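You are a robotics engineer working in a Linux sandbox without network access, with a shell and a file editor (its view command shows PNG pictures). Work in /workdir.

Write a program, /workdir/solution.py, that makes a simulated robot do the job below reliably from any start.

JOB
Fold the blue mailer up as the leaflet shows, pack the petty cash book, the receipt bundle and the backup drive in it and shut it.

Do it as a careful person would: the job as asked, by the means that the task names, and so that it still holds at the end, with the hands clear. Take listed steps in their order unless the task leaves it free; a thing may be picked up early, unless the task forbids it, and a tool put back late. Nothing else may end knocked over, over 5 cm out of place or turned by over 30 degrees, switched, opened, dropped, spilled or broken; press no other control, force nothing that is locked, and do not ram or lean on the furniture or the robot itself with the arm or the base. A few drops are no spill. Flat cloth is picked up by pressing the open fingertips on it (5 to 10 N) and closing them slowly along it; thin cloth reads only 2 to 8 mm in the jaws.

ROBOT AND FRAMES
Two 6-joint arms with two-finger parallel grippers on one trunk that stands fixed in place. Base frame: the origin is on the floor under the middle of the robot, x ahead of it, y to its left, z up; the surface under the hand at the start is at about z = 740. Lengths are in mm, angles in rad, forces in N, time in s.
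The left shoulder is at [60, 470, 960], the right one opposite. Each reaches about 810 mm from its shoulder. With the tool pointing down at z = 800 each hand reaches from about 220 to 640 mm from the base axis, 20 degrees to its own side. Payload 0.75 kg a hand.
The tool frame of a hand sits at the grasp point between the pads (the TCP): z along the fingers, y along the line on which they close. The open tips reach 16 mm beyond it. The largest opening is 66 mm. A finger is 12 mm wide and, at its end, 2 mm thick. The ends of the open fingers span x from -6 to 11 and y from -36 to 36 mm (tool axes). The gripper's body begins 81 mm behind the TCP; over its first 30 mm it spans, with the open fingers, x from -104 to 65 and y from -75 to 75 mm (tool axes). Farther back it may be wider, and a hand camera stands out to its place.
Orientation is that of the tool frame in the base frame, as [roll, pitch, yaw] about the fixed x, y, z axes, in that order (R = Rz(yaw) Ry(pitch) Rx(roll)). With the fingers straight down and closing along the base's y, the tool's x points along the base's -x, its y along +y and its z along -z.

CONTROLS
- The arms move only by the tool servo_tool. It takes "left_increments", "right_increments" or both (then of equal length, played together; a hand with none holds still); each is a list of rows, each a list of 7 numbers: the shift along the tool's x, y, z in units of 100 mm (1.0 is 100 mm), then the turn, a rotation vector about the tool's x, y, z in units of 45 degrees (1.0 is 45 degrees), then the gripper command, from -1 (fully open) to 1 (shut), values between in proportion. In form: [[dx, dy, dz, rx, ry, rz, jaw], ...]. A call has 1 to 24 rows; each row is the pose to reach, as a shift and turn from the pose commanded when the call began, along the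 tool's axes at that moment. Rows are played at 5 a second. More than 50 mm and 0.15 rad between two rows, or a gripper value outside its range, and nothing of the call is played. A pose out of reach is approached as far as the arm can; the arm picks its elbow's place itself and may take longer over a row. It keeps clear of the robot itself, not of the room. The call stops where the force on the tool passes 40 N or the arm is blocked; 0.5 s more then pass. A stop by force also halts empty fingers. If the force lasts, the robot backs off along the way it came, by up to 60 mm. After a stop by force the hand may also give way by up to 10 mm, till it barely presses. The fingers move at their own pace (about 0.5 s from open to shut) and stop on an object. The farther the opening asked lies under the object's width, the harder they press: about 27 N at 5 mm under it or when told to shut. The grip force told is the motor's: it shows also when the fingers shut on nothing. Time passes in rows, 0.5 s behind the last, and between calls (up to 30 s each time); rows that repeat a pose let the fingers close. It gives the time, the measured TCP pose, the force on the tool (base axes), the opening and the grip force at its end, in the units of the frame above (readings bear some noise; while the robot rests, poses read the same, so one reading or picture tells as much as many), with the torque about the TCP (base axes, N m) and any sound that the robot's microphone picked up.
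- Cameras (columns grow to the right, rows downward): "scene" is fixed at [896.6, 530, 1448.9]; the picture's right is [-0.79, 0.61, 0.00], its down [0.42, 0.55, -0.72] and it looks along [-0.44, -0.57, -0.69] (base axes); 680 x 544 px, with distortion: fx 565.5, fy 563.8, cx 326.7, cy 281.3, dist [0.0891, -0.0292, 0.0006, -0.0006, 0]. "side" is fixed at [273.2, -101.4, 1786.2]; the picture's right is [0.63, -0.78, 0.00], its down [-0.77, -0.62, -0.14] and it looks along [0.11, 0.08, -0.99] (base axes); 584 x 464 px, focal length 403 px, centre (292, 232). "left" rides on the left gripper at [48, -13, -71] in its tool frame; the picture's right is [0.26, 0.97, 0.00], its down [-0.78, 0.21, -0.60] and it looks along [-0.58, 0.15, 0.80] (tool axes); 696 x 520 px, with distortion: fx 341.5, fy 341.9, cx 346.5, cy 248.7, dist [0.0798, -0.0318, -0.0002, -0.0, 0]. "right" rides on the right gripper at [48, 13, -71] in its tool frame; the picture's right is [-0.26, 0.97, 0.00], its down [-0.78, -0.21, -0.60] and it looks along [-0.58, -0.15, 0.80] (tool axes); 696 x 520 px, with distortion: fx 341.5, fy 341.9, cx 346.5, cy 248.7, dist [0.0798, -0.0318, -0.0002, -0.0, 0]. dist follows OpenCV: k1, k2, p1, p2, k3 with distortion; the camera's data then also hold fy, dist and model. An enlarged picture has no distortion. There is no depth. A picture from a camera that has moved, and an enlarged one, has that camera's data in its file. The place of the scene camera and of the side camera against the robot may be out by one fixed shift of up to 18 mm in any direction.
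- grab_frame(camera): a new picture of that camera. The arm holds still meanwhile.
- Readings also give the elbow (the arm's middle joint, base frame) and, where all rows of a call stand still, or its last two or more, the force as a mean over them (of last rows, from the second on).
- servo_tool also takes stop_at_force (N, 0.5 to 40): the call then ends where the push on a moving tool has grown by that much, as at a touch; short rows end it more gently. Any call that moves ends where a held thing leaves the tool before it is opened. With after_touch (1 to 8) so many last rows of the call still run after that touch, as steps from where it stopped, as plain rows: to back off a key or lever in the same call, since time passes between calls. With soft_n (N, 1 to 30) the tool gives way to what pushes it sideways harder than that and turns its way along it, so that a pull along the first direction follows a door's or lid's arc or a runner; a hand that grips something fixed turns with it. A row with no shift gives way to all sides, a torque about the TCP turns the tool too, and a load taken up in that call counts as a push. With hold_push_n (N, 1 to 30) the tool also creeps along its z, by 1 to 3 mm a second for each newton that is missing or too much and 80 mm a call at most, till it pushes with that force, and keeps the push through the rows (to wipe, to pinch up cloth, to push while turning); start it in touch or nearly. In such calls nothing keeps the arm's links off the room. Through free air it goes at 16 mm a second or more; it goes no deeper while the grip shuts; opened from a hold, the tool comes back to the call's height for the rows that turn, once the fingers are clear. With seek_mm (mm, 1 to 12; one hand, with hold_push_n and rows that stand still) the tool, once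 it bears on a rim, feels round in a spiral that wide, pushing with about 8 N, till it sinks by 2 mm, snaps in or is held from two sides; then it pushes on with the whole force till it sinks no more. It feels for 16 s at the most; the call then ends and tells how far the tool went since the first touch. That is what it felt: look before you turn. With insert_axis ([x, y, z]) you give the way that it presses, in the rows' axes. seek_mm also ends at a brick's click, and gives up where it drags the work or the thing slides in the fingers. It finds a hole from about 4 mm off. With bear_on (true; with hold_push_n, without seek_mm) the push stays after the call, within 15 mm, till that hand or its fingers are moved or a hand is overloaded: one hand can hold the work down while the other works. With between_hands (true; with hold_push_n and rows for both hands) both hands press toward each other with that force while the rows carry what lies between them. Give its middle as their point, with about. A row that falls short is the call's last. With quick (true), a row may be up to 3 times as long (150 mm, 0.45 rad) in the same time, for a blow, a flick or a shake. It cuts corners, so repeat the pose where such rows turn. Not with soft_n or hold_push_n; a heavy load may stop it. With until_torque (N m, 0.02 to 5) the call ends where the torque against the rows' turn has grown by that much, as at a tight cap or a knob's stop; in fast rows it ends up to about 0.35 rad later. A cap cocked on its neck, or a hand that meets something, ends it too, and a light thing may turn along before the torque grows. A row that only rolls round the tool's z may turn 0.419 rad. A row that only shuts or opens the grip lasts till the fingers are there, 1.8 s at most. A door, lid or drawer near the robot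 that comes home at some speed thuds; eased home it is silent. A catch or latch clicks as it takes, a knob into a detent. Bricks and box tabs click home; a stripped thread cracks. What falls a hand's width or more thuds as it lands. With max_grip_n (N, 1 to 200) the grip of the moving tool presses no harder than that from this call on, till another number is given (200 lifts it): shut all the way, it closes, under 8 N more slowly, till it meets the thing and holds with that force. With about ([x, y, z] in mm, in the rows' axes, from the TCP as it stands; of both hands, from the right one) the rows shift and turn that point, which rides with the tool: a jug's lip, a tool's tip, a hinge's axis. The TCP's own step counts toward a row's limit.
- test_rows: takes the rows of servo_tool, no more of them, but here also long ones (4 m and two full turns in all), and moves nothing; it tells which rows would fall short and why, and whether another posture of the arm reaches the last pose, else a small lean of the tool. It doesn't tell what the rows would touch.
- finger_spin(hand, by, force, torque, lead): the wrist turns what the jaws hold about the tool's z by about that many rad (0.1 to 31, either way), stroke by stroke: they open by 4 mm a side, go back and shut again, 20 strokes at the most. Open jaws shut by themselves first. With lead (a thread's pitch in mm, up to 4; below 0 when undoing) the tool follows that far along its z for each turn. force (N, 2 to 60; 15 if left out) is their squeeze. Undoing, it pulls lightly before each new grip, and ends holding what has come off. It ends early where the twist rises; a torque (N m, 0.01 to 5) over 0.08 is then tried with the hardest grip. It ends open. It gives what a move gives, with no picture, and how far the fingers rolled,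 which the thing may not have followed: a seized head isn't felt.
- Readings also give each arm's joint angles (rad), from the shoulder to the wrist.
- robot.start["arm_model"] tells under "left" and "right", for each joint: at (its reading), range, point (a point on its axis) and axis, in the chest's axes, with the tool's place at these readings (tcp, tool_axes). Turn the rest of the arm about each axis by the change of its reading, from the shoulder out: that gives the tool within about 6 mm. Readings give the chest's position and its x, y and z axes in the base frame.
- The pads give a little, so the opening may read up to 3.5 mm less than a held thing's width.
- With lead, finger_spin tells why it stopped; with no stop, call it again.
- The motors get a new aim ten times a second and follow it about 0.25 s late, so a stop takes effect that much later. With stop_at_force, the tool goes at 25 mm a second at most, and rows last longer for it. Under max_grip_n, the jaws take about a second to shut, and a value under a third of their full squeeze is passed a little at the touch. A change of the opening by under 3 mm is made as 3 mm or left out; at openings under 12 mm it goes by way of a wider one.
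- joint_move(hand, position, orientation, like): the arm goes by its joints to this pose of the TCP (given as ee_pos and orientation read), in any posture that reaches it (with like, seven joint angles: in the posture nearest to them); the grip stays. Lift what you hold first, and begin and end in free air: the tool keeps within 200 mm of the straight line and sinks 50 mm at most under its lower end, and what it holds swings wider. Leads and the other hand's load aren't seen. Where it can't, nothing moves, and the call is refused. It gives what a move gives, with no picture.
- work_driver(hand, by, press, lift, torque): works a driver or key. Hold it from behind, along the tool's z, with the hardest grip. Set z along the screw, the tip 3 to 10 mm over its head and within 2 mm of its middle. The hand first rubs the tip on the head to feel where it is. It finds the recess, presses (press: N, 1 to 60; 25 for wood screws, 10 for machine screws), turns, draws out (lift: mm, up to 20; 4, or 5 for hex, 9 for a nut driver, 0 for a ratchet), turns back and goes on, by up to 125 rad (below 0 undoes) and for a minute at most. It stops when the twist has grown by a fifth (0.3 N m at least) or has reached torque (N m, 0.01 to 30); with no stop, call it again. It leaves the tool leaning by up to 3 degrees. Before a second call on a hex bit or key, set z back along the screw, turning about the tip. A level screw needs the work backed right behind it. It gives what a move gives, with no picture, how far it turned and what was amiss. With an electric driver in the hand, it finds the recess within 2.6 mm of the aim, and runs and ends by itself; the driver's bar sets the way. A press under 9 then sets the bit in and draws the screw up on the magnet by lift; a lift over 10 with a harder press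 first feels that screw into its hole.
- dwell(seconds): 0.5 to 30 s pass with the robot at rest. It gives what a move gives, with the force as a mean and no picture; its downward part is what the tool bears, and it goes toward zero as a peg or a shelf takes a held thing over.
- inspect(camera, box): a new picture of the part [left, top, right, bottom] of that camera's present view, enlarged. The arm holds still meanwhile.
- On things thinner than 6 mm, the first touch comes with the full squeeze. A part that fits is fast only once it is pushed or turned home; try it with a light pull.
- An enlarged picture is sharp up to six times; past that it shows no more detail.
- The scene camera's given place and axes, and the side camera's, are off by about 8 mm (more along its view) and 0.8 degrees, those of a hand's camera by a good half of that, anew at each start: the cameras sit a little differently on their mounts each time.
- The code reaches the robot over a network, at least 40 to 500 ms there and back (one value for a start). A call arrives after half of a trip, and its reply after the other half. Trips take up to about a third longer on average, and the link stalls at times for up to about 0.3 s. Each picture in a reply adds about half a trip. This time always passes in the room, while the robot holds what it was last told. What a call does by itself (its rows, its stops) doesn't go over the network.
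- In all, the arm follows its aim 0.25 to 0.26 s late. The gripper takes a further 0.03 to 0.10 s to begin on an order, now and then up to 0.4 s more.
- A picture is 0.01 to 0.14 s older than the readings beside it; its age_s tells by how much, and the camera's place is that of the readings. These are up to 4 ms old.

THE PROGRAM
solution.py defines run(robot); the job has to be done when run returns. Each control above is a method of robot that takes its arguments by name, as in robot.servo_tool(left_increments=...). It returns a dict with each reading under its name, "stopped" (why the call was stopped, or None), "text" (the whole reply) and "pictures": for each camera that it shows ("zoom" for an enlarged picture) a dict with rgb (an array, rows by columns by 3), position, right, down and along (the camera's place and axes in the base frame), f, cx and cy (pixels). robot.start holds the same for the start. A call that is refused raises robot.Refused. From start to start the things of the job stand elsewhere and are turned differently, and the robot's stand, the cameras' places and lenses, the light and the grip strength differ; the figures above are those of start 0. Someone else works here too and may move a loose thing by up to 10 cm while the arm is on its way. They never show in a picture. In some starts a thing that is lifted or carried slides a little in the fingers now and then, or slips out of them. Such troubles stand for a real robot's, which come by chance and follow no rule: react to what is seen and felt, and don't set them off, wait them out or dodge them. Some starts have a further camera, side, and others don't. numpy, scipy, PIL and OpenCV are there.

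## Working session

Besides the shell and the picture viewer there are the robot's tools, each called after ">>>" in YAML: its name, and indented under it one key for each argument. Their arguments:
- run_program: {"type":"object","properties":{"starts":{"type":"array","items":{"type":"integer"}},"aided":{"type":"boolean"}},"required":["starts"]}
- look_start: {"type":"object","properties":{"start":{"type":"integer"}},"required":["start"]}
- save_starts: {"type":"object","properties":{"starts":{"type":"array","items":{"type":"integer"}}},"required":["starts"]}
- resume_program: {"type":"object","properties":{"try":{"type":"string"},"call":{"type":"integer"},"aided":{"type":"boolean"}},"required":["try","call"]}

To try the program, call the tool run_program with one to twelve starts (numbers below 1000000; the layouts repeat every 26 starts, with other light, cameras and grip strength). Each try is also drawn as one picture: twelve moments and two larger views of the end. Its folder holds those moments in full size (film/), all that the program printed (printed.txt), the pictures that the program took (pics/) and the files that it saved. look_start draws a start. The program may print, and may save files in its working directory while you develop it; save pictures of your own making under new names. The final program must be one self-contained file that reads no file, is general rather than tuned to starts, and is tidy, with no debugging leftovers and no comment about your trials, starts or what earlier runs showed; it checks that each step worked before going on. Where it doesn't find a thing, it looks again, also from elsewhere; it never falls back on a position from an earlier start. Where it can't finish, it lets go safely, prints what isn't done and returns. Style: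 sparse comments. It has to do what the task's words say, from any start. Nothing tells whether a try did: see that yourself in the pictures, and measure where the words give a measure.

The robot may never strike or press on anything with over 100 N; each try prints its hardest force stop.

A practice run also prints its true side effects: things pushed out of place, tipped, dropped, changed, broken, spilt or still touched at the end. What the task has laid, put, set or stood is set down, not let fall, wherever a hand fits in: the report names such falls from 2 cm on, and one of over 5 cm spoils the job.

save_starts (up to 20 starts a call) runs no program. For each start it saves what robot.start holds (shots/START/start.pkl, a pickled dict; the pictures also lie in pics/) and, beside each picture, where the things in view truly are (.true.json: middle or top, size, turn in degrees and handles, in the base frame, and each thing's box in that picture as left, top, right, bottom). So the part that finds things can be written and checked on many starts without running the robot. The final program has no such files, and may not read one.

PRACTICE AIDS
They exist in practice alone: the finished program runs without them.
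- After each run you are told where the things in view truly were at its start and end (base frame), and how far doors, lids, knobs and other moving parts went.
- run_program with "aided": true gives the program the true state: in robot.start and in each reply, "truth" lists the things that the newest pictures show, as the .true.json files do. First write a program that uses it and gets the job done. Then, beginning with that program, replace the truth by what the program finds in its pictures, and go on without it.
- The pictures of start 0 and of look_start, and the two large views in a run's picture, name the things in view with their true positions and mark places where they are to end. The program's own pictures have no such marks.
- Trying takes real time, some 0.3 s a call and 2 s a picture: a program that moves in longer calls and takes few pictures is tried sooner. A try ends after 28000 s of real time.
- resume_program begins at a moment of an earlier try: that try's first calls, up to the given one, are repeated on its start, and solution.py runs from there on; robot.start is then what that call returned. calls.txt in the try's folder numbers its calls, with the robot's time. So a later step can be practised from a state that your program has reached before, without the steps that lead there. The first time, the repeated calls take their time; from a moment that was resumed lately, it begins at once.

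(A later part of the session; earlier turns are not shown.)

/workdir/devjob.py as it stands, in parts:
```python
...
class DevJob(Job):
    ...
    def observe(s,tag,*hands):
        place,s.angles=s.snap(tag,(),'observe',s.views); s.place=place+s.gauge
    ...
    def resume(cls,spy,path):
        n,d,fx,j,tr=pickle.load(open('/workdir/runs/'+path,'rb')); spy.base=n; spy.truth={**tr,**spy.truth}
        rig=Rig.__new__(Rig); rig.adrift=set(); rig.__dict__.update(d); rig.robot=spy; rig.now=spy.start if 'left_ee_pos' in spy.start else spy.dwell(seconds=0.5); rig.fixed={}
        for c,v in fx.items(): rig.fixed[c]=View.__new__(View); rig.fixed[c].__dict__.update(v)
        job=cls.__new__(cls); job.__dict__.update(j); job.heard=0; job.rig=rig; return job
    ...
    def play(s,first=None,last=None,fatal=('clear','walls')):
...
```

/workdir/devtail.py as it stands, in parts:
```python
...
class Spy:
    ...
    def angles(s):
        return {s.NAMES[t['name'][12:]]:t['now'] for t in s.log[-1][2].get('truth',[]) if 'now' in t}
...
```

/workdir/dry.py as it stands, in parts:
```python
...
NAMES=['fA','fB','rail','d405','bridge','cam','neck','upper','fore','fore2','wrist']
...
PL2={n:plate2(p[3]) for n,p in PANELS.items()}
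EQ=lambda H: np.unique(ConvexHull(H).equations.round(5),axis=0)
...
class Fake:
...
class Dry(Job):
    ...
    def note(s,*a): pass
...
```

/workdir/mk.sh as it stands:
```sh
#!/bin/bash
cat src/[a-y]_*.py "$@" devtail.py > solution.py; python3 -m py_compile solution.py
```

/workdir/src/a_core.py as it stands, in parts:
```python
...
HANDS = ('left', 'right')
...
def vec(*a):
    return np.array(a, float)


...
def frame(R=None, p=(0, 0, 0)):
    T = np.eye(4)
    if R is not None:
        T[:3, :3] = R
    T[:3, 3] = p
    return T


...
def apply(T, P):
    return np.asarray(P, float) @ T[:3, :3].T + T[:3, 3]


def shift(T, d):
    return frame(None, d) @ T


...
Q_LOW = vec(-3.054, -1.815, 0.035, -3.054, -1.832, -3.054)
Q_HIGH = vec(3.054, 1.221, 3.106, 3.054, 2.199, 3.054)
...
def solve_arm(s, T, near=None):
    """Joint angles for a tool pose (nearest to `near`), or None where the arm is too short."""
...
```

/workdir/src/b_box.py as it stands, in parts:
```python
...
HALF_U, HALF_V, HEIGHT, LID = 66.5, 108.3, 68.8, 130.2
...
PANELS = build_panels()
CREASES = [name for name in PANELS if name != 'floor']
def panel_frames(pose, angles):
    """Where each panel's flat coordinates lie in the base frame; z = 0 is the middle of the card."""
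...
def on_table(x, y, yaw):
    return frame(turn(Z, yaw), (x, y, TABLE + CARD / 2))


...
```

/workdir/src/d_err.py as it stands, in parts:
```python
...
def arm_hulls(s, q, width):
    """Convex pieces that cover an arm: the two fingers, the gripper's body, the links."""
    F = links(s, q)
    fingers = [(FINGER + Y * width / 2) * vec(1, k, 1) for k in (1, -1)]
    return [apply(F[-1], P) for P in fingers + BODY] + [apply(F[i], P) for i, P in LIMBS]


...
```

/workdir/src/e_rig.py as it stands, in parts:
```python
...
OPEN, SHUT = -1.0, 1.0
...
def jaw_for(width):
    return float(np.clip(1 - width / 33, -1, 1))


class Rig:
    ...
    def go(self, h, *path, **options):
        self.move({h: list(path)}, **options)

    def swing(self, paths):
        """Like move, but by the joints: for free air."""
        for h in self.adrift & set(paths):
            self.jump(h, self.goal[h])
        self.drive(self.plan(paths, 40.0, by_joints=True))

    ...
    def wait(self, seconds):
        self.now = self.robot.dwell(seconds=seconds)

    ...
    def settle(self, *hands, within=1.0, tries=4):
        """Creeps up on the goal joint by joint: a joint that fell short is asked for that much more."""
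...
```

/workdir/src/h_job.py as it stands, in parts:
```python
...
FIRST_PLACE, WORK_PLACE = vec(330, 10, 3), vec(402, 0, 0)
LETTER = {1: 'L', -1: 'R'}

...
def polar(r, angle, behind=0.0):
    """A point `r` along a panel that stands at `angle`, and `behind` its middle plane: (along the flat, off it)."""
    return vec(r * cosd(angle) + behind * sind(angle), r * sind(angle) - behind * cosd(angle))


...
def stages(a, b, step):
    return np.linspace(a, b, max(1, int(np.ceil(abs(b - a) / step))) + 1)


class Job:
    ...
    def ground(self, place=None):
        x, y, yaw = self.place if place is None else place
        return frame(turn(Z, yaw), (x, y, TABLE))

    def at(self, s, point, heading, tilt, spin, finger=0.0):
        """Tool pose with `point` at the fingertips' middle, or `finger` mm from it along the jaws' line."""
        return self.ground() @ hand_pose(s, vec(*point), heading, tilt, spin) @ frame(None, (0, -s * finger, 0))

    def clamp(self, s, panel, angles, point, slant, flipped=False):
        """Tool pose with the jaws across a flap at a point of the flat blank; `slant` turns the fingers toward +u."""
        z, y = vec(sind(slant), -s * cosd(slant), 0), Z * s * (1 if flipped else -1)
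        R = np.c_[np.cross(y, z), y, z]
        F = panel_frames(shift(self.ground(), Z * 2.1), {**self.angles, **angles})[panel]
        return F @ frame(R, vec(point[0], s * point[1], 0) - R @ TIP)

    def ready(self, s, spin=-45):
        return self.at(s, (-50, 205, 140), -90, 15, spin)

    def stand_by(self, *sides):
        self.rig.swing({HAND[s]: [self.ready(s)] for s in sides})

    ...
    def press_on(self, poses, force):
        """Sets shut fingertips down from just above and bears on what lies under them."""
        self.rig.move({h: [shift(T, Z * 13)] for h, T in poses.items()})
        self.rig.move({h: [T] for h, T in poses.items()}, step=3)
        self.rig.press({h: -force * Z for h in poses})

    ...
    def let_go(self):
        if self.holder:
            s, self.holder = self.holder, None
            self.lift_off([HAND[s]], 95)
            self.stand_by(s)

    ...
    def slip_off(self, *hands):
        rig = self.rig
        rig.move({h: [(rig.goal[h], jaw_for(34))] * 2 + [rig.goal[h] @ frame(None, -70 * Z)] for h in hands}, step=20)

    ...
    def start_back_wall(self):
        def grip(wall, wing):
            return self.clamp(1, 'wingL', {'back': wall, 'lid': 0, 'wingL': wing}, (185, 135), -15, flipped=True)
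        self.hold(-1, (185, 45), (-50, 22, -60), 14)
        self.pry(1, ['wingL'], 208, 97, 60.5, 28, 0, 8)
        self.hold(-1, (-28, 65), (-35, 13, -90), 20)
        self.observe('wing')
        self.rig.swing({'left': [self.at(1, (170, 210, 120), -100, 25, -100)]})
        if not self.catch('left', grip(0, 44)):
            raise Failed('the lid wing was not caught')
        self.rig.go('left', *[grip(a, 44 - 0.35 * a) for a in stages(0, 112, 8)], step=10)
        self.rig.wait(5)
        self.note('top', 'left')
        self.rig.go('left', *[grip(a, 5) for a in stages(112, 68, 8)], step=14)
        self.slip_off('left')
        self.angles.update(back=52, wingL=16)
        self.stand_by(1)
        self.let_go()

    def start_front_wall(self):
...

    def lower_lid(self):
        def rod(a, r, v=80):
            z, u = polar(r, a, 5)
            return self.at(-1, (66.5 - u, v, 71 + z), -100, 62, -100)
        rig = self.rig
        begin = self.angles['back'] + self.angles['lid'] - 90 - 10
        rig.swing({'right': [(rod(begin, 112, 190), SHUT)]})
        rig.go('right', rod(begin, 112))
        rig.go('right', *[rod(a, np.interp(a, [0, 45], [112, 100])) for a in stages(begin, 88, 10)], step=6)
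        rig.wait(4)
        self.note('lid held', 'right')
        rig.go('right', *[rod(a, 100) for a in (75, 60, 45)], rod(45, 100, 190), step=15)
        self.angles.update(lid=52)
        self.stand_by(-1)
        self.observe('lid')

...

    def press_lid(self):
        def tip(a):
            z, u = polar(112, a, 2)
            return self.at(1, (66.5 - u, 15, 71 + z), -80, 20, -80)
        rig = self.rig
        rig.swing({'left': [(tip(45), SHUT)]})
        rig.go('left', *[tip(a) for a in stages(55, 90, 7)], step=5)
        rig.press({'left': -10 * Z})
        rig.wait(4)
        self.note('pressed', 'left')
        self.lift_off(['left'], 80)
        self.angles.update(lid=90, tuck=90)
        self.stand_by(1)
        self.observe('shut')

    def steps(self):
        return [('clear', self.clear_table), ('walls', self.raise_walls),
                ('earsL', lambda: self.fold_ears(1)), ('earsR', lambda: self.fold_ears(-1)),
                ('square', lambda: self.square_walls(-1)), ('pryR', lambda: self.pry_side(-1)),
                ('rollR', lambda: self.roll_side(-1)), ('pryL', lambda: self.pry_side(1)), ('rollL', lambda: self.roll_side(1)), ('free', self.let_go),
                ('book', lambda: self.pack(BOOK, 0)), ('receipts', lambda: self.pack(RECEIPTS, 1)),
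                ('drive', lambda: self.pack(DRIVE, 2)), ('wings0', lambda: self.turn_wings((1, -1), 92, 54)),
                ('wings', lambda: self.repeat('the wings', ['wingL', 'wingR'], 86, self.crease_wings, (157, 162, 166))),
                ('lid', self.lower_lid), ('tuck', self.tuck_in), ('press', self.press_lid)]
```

```bash
cd /workdir && cat runs/045*/trace.txt | cut -c1-230
```

```text
638   wings [399 8 3.3]  |l p[ 57 135 154] m[-1  0 -2] F[-5  6  1] w2
645   wings held [399 8 3.2] back=89 wingL=-18 |l p[ 82 135 153] m[-1  0 -2] F[-7  1 -1] w2
652 wings [399 8 3.2] wingL=-2
MARK flatwing call 543
== rollL
670   roll [399 8 3.1] earBL=90 earFL=90 outerL=89 topL=98 innerL=63 |l p[-23  98  10] m[-1 -4  2] F[ 2 -4  4] w45
674   pinched [399 8 3.0] topL=69 innerL=111 |l p[-23 103  14] m[-1 -2 -1] F[  5 -10  -5] w9
677   rocked [398 8 3.2] topL=78 innerL=102 |l p[-24 104  14] m[-2 -1  6] F[-7 11 10] w9
680   released [398 8 3.2]  |l p[-22 106  91] m[0 1 1] F[-1  0 -4] w34
685   pressed [398 8 3.2] topL=92 innerL=88 |l p[ -6 103  76] m[-1  0  3] F[ 8 -7 26] w0 ~heard: click, click
690 rolled [398 8 3.2] 
MARK rollL call 584
== free
MARK free call 587
== book
698 items [398 8 3.2] 
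    r[288.0, -482.0, 748.0] -45 t0 p[430.0, -455.0, 748.0] 103 t0 b[422.0, 468.0, 748.0] 61 t0
701 items [398 8 3.3] 
    r[288.0, -482.0, 748.0] -45 t0 p[430.0, -455.0, 748.0] 103 t0 b[422.0, 468.0, 748.0] 61 t0
708   gripped [398 8 3.3]  |r p[   8 -464    4] m[0 0 0] F[1 0 5] w56
716   set [398 8 3.2]  |r p[ -9 -11   6] m[0 1 2] F[3 4 5] w56
723 packed [397 6 3.0] lid=-1
MARK book call 621
== receipts
723 items [397 6 3.0] 
    r[288.0, -482.0, 748.0] -45 t0 p[389.0, -5.0, 751.0] 93 t0 b[422.0, 468.0, 748.0] 61 t0
727 items [397 6 3.0] 
    r[288.0, -482.0, 748.0] -45 t0 p[389.0, -5.0, 751.0] 93 t0 b[422.0, 468.0, 748.0] 61 t0
731   gripped [397 6 3.0]  |r p[-131 -483    3] m[ 0 -1 -1] F[ 4 -1  7] w55
741   set [397 6 3.0]  |r p[ -9 -12  21] m[0 0 1] F[-2 -3  7] w55
748 packed [397 6 3.0] 
MARK receipts call 653
== drive
748 items [397 6 3.0] 
    r[389.0, -5.0, 766.0] -87 t0 p[389.0, -5.0, 751.0] 93 t0 b[422.0, 468.0, 748.0] 61 t0
752 items [397 6 2.9] 
    r[389.0, -5.0, 766.0] -87 t0 p[389.0, -5.0, 751.0] 93 t0 b[422.0, 468.0, 748.0] 61 t0
758   gripped [397 6 2.9]  |l p[ 47 461   4] m[1 1 0] F[-2  0  3] w54
767   set [397 6 3.0]  |l p[-10  10  39] m[-1 -2  4] F[-8  9  5] w54
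773 packed [397 6 3.0] 
MARK drive call 686
== wings0
779   wings [396 7 2.6]  |l p[ 72 137 156] m[0 0 0] F[-4  2  3] w2 |r p[  68 -139  155] m[-1 -2  0] F[-6 -5  0] w2
789   wings held [397 6 3.2] wingL=92 wingR=92 |l p[ 31  95 159] m[0 0 2] F[-4  6  1] w2 |r p[ 29 -96 156] m[-1 -1 -1] F[-3 -6 -1] w2
796 wings [397 6 3.2] wingL=52 wingR=52
MARK wings0 call 705
== wings
812   wings pinched [397 5 2.6] wingL=157 wingR=157 |l p[ 62  53 148] m[ 0  0 -2] F[-5  3  2] w21 |r p[ 61 -54 148] m[-1 -1 -1] F[-5 -3  2] w23
820 the wings [397 5 2.7] wingL=93 wingR=93
MARK wings call 719
```

```bash
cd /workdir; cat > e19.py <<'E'
def experiment(robot):
    job=DevJob.resume(robot,'045_start2/ck_wings.pkl'); job.play(first='lid',fatal=True)
    job.rig.wait(10); job.observe('later')
E
./mk.sh devjob.py e19.py; python3 dry.py 2 lid tuck press 2>&1 | cut -c1-200 | tail -22
```

```text
== lid 712 286
== tuck 737 293
740 tuck_in:490 {'r.j1': 4}
742 tuck_in:491 {'r.j1': 5, 'r.cam-lid': 5}
755 tuck_in:499 {'l.d405-tuck': -12, 'l.cam-BEAM': -1, 'l.rail-BEAM': 2, 'l.wrist-BEAM': -16, 'l.neck-BEAM': -2}
765 tuck_in:502 {'l.d405-tuck': -21, 'l.wrist-BEAM': -10, 'l.rail-BEAM': 1, 'l.cam-BEAM': -3}
779 tuck_in:507 {'l.wrist-BEAM': -6}
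781 tuck_in:509 {'l.rail-tuck': 0}
784 tuck_in:511 {'l.rail-tuck': 6, 'l.wrist-BEAM': 2}
== press 791 309
time 808.5500000000008 316
```

>>> resume_program:
  try: "045_start2"
  call: 719
  aided: true

```text
start 2: the program ran to its end; ended at 864 s after 27 calls; force stops 0; side effects: records flap is still touched; records lid is still touched; picture: runs/046_start2/film.png
truly, at the start (base frame, mm): blue mailer middle [264.0, 54.0, 741.0], turned -69.0 degrees; petty cash book middle [600.0, -235.0, 748.0], turned 26.0 degrees; blue mailer inside top [268.0, 55.0, 743.0], turned -69.0 degrees; receipt bundle middle [402.0, -329.0, 748.0], turned -112.0 degrees; backup drive middle [633.0, 212.0, 748.0], turned -52.0 degrees; blue mailer back wall middle [358.0, 91.0, 741.0], turned to -0.0 degrees (shut 90.0, open 0.0); blue mailer left back ear middle [308.0, 216.0, 741.0], turned to 0.0 degrees (shut 90.0, open 0.0); blue mailer lid middle [451.0, 126.0, 741.0], turned to 0.0 degrees (shut 90.0, open 0.0); blue mailer left outer wall middle [212.0, 187.0, 741.0], turned to 0.0 degrees (shut 90.0, open 0.0); blue mailer left lid wing middle [407.0, 242.0, 741.0], turned to 0.0 degrees (shut 90.0, open 0.0); blue mailer right back ear middle [406.0, -36.0, 741.0], turned to 0.0 degrees (shut 90.0, open 0.0); blue mailer left wall top middle [198.0, 223.0, 741.0], turned to 0.0 degrees (shut 90.0, open 0.0); blue mailer right lid wing middle [496.0, 12.0, 741.0], turned to 0.0 degrees (shut 90.0, open 0.0); blue mailer front wall middle [170.0, 17.0, 741.0], turned to 0.0 degrees (shut 90.0, open 0.0); blue mailer right outer wall middle [316.0, -79.0, 741.0], turned to 0.0 degrees (shut 90.0, open 0.0); blue mailer right inner wall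 middle [343.0, -149.0, 741.0], turned to 0.0 degrees (shut 90.0, open 0.0)
truly, at the end (base frame, mm): blue mailer middle [342.0, 61.0, 741.0], turned -163.0 degrees; petty cash book middle [329.0, 66.0, 751.0], turned -73.0 degrees; blue mailer inside top [343.0, 57.0, 743.0], turned -163.0 degrees; receipt bundle middle [329.0, 66.0, 766.0], turned 108.0 degrees; backup drive middle [348.0, 74.0, 781.0], turned -73.0 degrees; blue mailer back wall middle [361.0, -3.0, 776.0], turned to 88.7 degrees (shut 90.0, open 0.0); blue mailer tuck flap middle [370.0, -34.0, 968.0], turned to -5.4 degrees (shut 90.0, open 0.0); blue mailer lid middle [364.0, -15.0, 874.0], turned to -8.8 degrees (shut 90.0, open 0.0); blue mailer left back ear middle [453.0, 56.0, 775.0], turned to 89.6 degrees (shut 90.0, open 0.0); blue mailer left lid wing middle [449.0, 37.0, 880.0], turned to 92.4 degrees (shut 90.0, open 0.0); blue mailer left wall top middle [443.0, 91.0, 810.0], turned to 92.0 degrees (shut 90.0, open 0.0); blue mailer left inner wall middle [439.0, 90.0, 776.0], turned to 87.4 degrees (shut 90.0, open 0.0); blue mailer left outer wall middle [446.0, 92.0, 776.0], turned to 89.6 degrees (shut 90.0, open 0.0); blue mailer right back ear middle [252.0, -4.0, 775.0], turned to 89.6 degrees (shut 90.0, open 0.0); blue mailer left front ear middle [432.0, 126.0, 775.0], turned to 89.6 degrees (shut 90.0, open 0.0); blue mailer right lid wing middle [265.0, -18.0, 880.0], turned to 92.4 degrees (shut 90.0, open 0.0)
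truly, parts that move: blue mailer back wall turns from 90 (shut) to 0 (open) degrees: -0 at the start, -0 to 91.1 on the way, 88.7 at the end; blue mailer left back ear turns from 90 (shut) to 0 (open) degrees: 0 at the start, 0 to 90 on the way, 89.6 at the end; blue mailer lid turns from 90 (shut) to 0 (open) degrees: 0 at the start, -8.8 to 3.7 on the way, -8.8 at the end; blue mailer left outer wall turns from 90 (shut) to 0 (open) degrees: 0 at the start, 0 to 90.3 on the way, 89.6 at the end; blue mailer left lid wing turns from 90 (shut) to 0 (open) degrees: 0 at the start, -17.6 to 157.2 on the way, 92.4 at the end; blue mailer right back ear turns from 90 (shut) to 0 (open) degrees: 0 at the start, 0 to 89.6 on the way, 89.6 at the end; blue mailer left wall top turns from 90 (shut) to 0 (open) degrees: 0 at the start, 0 to 98.3 on the way, 92 at the end; blue mailer right lid wing turns from 90 (shut) to 0 (open) degrees: 0 at the start, 0 to 156.8 on the way, 92.4 at the end
FAIL tuck t=853 Failed the left arm cannot reach [257.  83. 800.] tuck_in:1209 go:582 move:579 plan:542 solve:550
```

```bash
cd /workdir && cat runs/046*/trace.txt | cut -c1-230
```

```text
== lid
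837   lid held [335 17 -24.7] lid=2 |r p[-33 -82  78] m[ 0 -2 -1] F[ 0 -1  2] w0
844 lid [335 17 -25.1] 
MARK lid call 734
== tuck
MARK stop call 736
FAIL tuck t=853 Failed the left arm cannot reach [257.  83. 800.] tuck_in:1209 go:582 move:579 plan:542 solve:550
853   failed [342 62 -73.3] lid=-9 tuck=-5 |l p[108  23 244] m[ 0  4 -2] F[-8 10 -2] w0 |r p[74 -1 48] m[ 0 -1  0] F[ 5  4 -3] w0
864 later [342 61 -73.3] 
```

```bash
cd /workdir; python3 - <<'E'
p='src/h_job.py'; s=open(p).read()
a=s.index("    def lower_lid(self):"); b=s.index("    def press_lid(self):")
s=s[:a]+'''    def hold_wall(self):
        """The right hand bears on its side wall, clear of the lid."""
        if self.holder != -1:
            self.let_go()
            T = self.at(-1, (0, 105.5, 71), -90, 46, 0)
            self.rig.swing({'right': [(shift(T, self.ground()[:3, :3] @ vec(0, -25, 50)), SHUT)]})
            self.rig.go('right', shift(T, Z * 13))
            self.rig.settle('right', tries=3)
            self.press_on({'right': T}, 20)
            self.holder = -1
            self.observe('held wall')

    def fold_tuck(self, end):
        def grip(a):
            return self.clamp(1, 'tuck', {'tuck': a}, (TR, TV), TS, flipped=TF)
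        rig, begin = self.rig, self.angles['tuck']
        self.hold_wall()
        rig.swing({'left': [(shift(self.ready(1), Z * 170), jaw_for(50)), grip(begin) @ frame(None, -60 * Z)]})
        rig.go('left', grip(begin), (grip(begin), SHUT), grip(begin), step=15)
        self.note('tuck gripped', 'left')
        rig.go('left', *[grip(a) for a in stages(begin, end, 9)], step=12)
        rig.wait(4)
        self.note('tuck held', *HANDS)
        rig.go('left', *[grip(a) for a in stages(end, 0.58 * end, 12)], step=15)
        self.slip_off('left')
        self.angles.update(tuck=0.58 * end)

    def tuck_in(self):
        """A fingertip on the tuck flap lowers the lid, and steers the flap in behind the front wall."""
        def tip(lid, tuck, r, off=0):
            z, u = polar(LID, lid) + polar(r, lid + tuck, 3.5 + off)
            return self.at(1, (66.5 - u, 10, 70.2 + z), -40, np.interp(lid + tuck, [60, 170], [5, 50]), -35)
        rig = self.rig
        self.hold_wall()
        lid, tuck = self.angles['back'] + self.angles['lid'] - 90, self.angles['tuck']
        rig.swing({'left': [(tip(lid, tuck, 38, 50), SHUT)]})
        rig.go('left', tip(lid, tuck, 38, 10))
        rig.go('left', *[tip(a, tuck + 6, 38) for a in stages(lid, 52, 8)], step=7)
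        self.note('lid down', *HANDS)
        rig.go('left', *[tip(52, a, 38) for a in stages(tuck + 6, 116, 12)], step=4)
        rig.settle('left', tries=1)
        self.note('tuck over', *HANDS)
        rig.go('left', tip(58, 115, 38), tip(64, 113, 38), tip(69, 110, 38), step=3)
        rig.wait(3)
        self.note('tuck in', *HANDS)
        rig.go('left', tip(69, 108, 38, 6), tip(69, 105, 36, 22), shift(tip(69, 105, 36, 26), Z * 80), step=8)
        self.angles.update(lid=68, tuck=101)
        self.observe('tuck')

'''+s[b:]
s=s.replace("('lid', self.lower_lid), ","('lid', lambda: self.fold_tuck(100)), ")
s=s.replace('''        self.stand_by(1)
        self.observe('shut')''','''        self.stand_by(1)
        self.let_go()
        self.observe('shut')''')
s=s.replace("LETTER = {","TR, TV, TS, TF = 310, 40, -60, False\nLETTER = {")
open(p,'w').write(s)
E
cat > tmp/k2.py <<'E'
import sys; sys.path.insert(0,'/workdir')
from dry import *
f=Fake(); j=f.job=Dry(f); j.place=vec(400,0,0); j.angles.update({k:90 for k in CREASES}); j.angles.update(lid=0,tuck=0,wingL=93,wingR=93)
for tv in (20,50):
 for ts in (-90,-75,-60,-45):
  for tf in (False,True):
    out=[];q=None
    for a in (0,25,50,75,100):
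        T=j.clamp(1,'tuck',{'tuck':a},(310,tv),ts,flipped=tf); q=solve_arm(1,T,q)
        if q is None: out.append('far'); continue
        F=panel_frames(on_table(*j.place),{**j.angles,'tuck':a}); H=arm_hulls(1,q,2); d=(99,'')
        for nm,h in zip(NAMES,H):
            e=EQ(h)
            for m in PANELS:
                if m=='tuck' and nm in('fA','fB'): continue
                d=min(d,((apply(F[m],PL2[m])@e[:,:3].T+e[:,3]).max(1).min()-1.4,nm+'-'+m))
        lo=np.vstack(H[:7]+H[8:]); lo=lo[lo[:,2]<885]; m=np.degrees(np.minimum(q-Q_LOW,Q_HIGH-q))
        out.append('%4.0f%4.0f%5.0f j%d:%.0f %.0f %s b%.0f'%(*np.degrees(q[3:]),m.argmin(),m.min(),*d,lo[:,0].min()-195 if len(lo) else 99))
    print(tv,ts,int(tf),'|'.join(out[::2]))
E
python3 tmp/k2.py
```

```text
20 -90 0 far|  52  62    4 j1:38 44 fA-lid b99| 110  85  -48 j1:20 30 rail-front b-1
20 -90 1 far|  52  61 -176 j5:-1 44 fA-lid b99| 110  85 -229 j5:-54 30 rail-front b-1
20 -75 0 far|  55  40    0 j1:47 37 fA-lid b99| 126  78  -58 j1:27 30 rail-front b-7
20 -75 1 far|  56  39 -180 j5:-5 38 fA-lid b99| 127  78 -239 j5:-64 29 wrist-front b-5
20 -60 0  -23  74   52 j1:31 33 fA-lid b99|  64  18   -7 j1:53 33 fA-lid b99| 146  73  -68 j3:29 26 cam-wingL b7
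20 -60 1  -24  73 -127 j1:33 35 fA-lid b99|  65  17 -188 j5:-13 35 fA-lid b99| 147  73 -249 j5:-74 19 fA-wingL b10
20 -45 0  -42  59   69 j1:38 31 cam-tuck b99|  24  -6   37 j1:54 30 cam-tuck b99| -10 -69  102 j1:35 12 fB-wingL b39
20 -45 1  -42  58 -110 j1:39 34 fA-lid b99|  27  -7 -146 j5:29 34 fA-lid b99|  -9 -69  -79 j1:35 6 fA-wingL b44
50 -90 0 far|  54  59    2 j1:44 44 fA-lid b99| 111  86  -53 j1:24 29 fA-wingL b-1
50 -90 1 far|  54  58 -179 j5:-4 44 fA-lid b99| 112  86 -234 j5:-59 24 fA-wingL b-2
50 -75 0  -11  93   46 j1:25 37 fA-lid b99|  58  37   -2 j1:52 37 fA-lid b99| 128  79  -62 j1:30 20 fB-wingL b-6
50 -75 1  -11  91 -133 j1:27 38 fA-lid b99|  58  37 -182 j5:-7 38 fA-lid b99| 129  80 -243 j5:-68 13 fA-wingL b-4
50 -60 0  -25  71   56 j1:37 33 fA-lid b99|  69  15  -10 j1:57 33 fA-lid b99| 149  75  -71 j3:26 9 fB-wingL b7
50 -60 1  -25  71 -122 j1:38 35 fA-lid b99|  70  14 -192 j5:-17 35 fA-lid b99| 150  75 -252 j5:-77 3 fA-wingL b11
50 -45 0  -44  59   73 j1:42 34 fA-lid b99|  35  -9   28 j1:57 33 fA-lid b99|  -7 -72  100 j4:33 -2 fB-wingL b39
50 -45 1  -44  58 -106 j1:42 34 fA-lid b99|  37 -10 -154 j5:21 34 fA-wingL b99|  -6 -72  -80 j4:33 -4 fA-wingL b44
```

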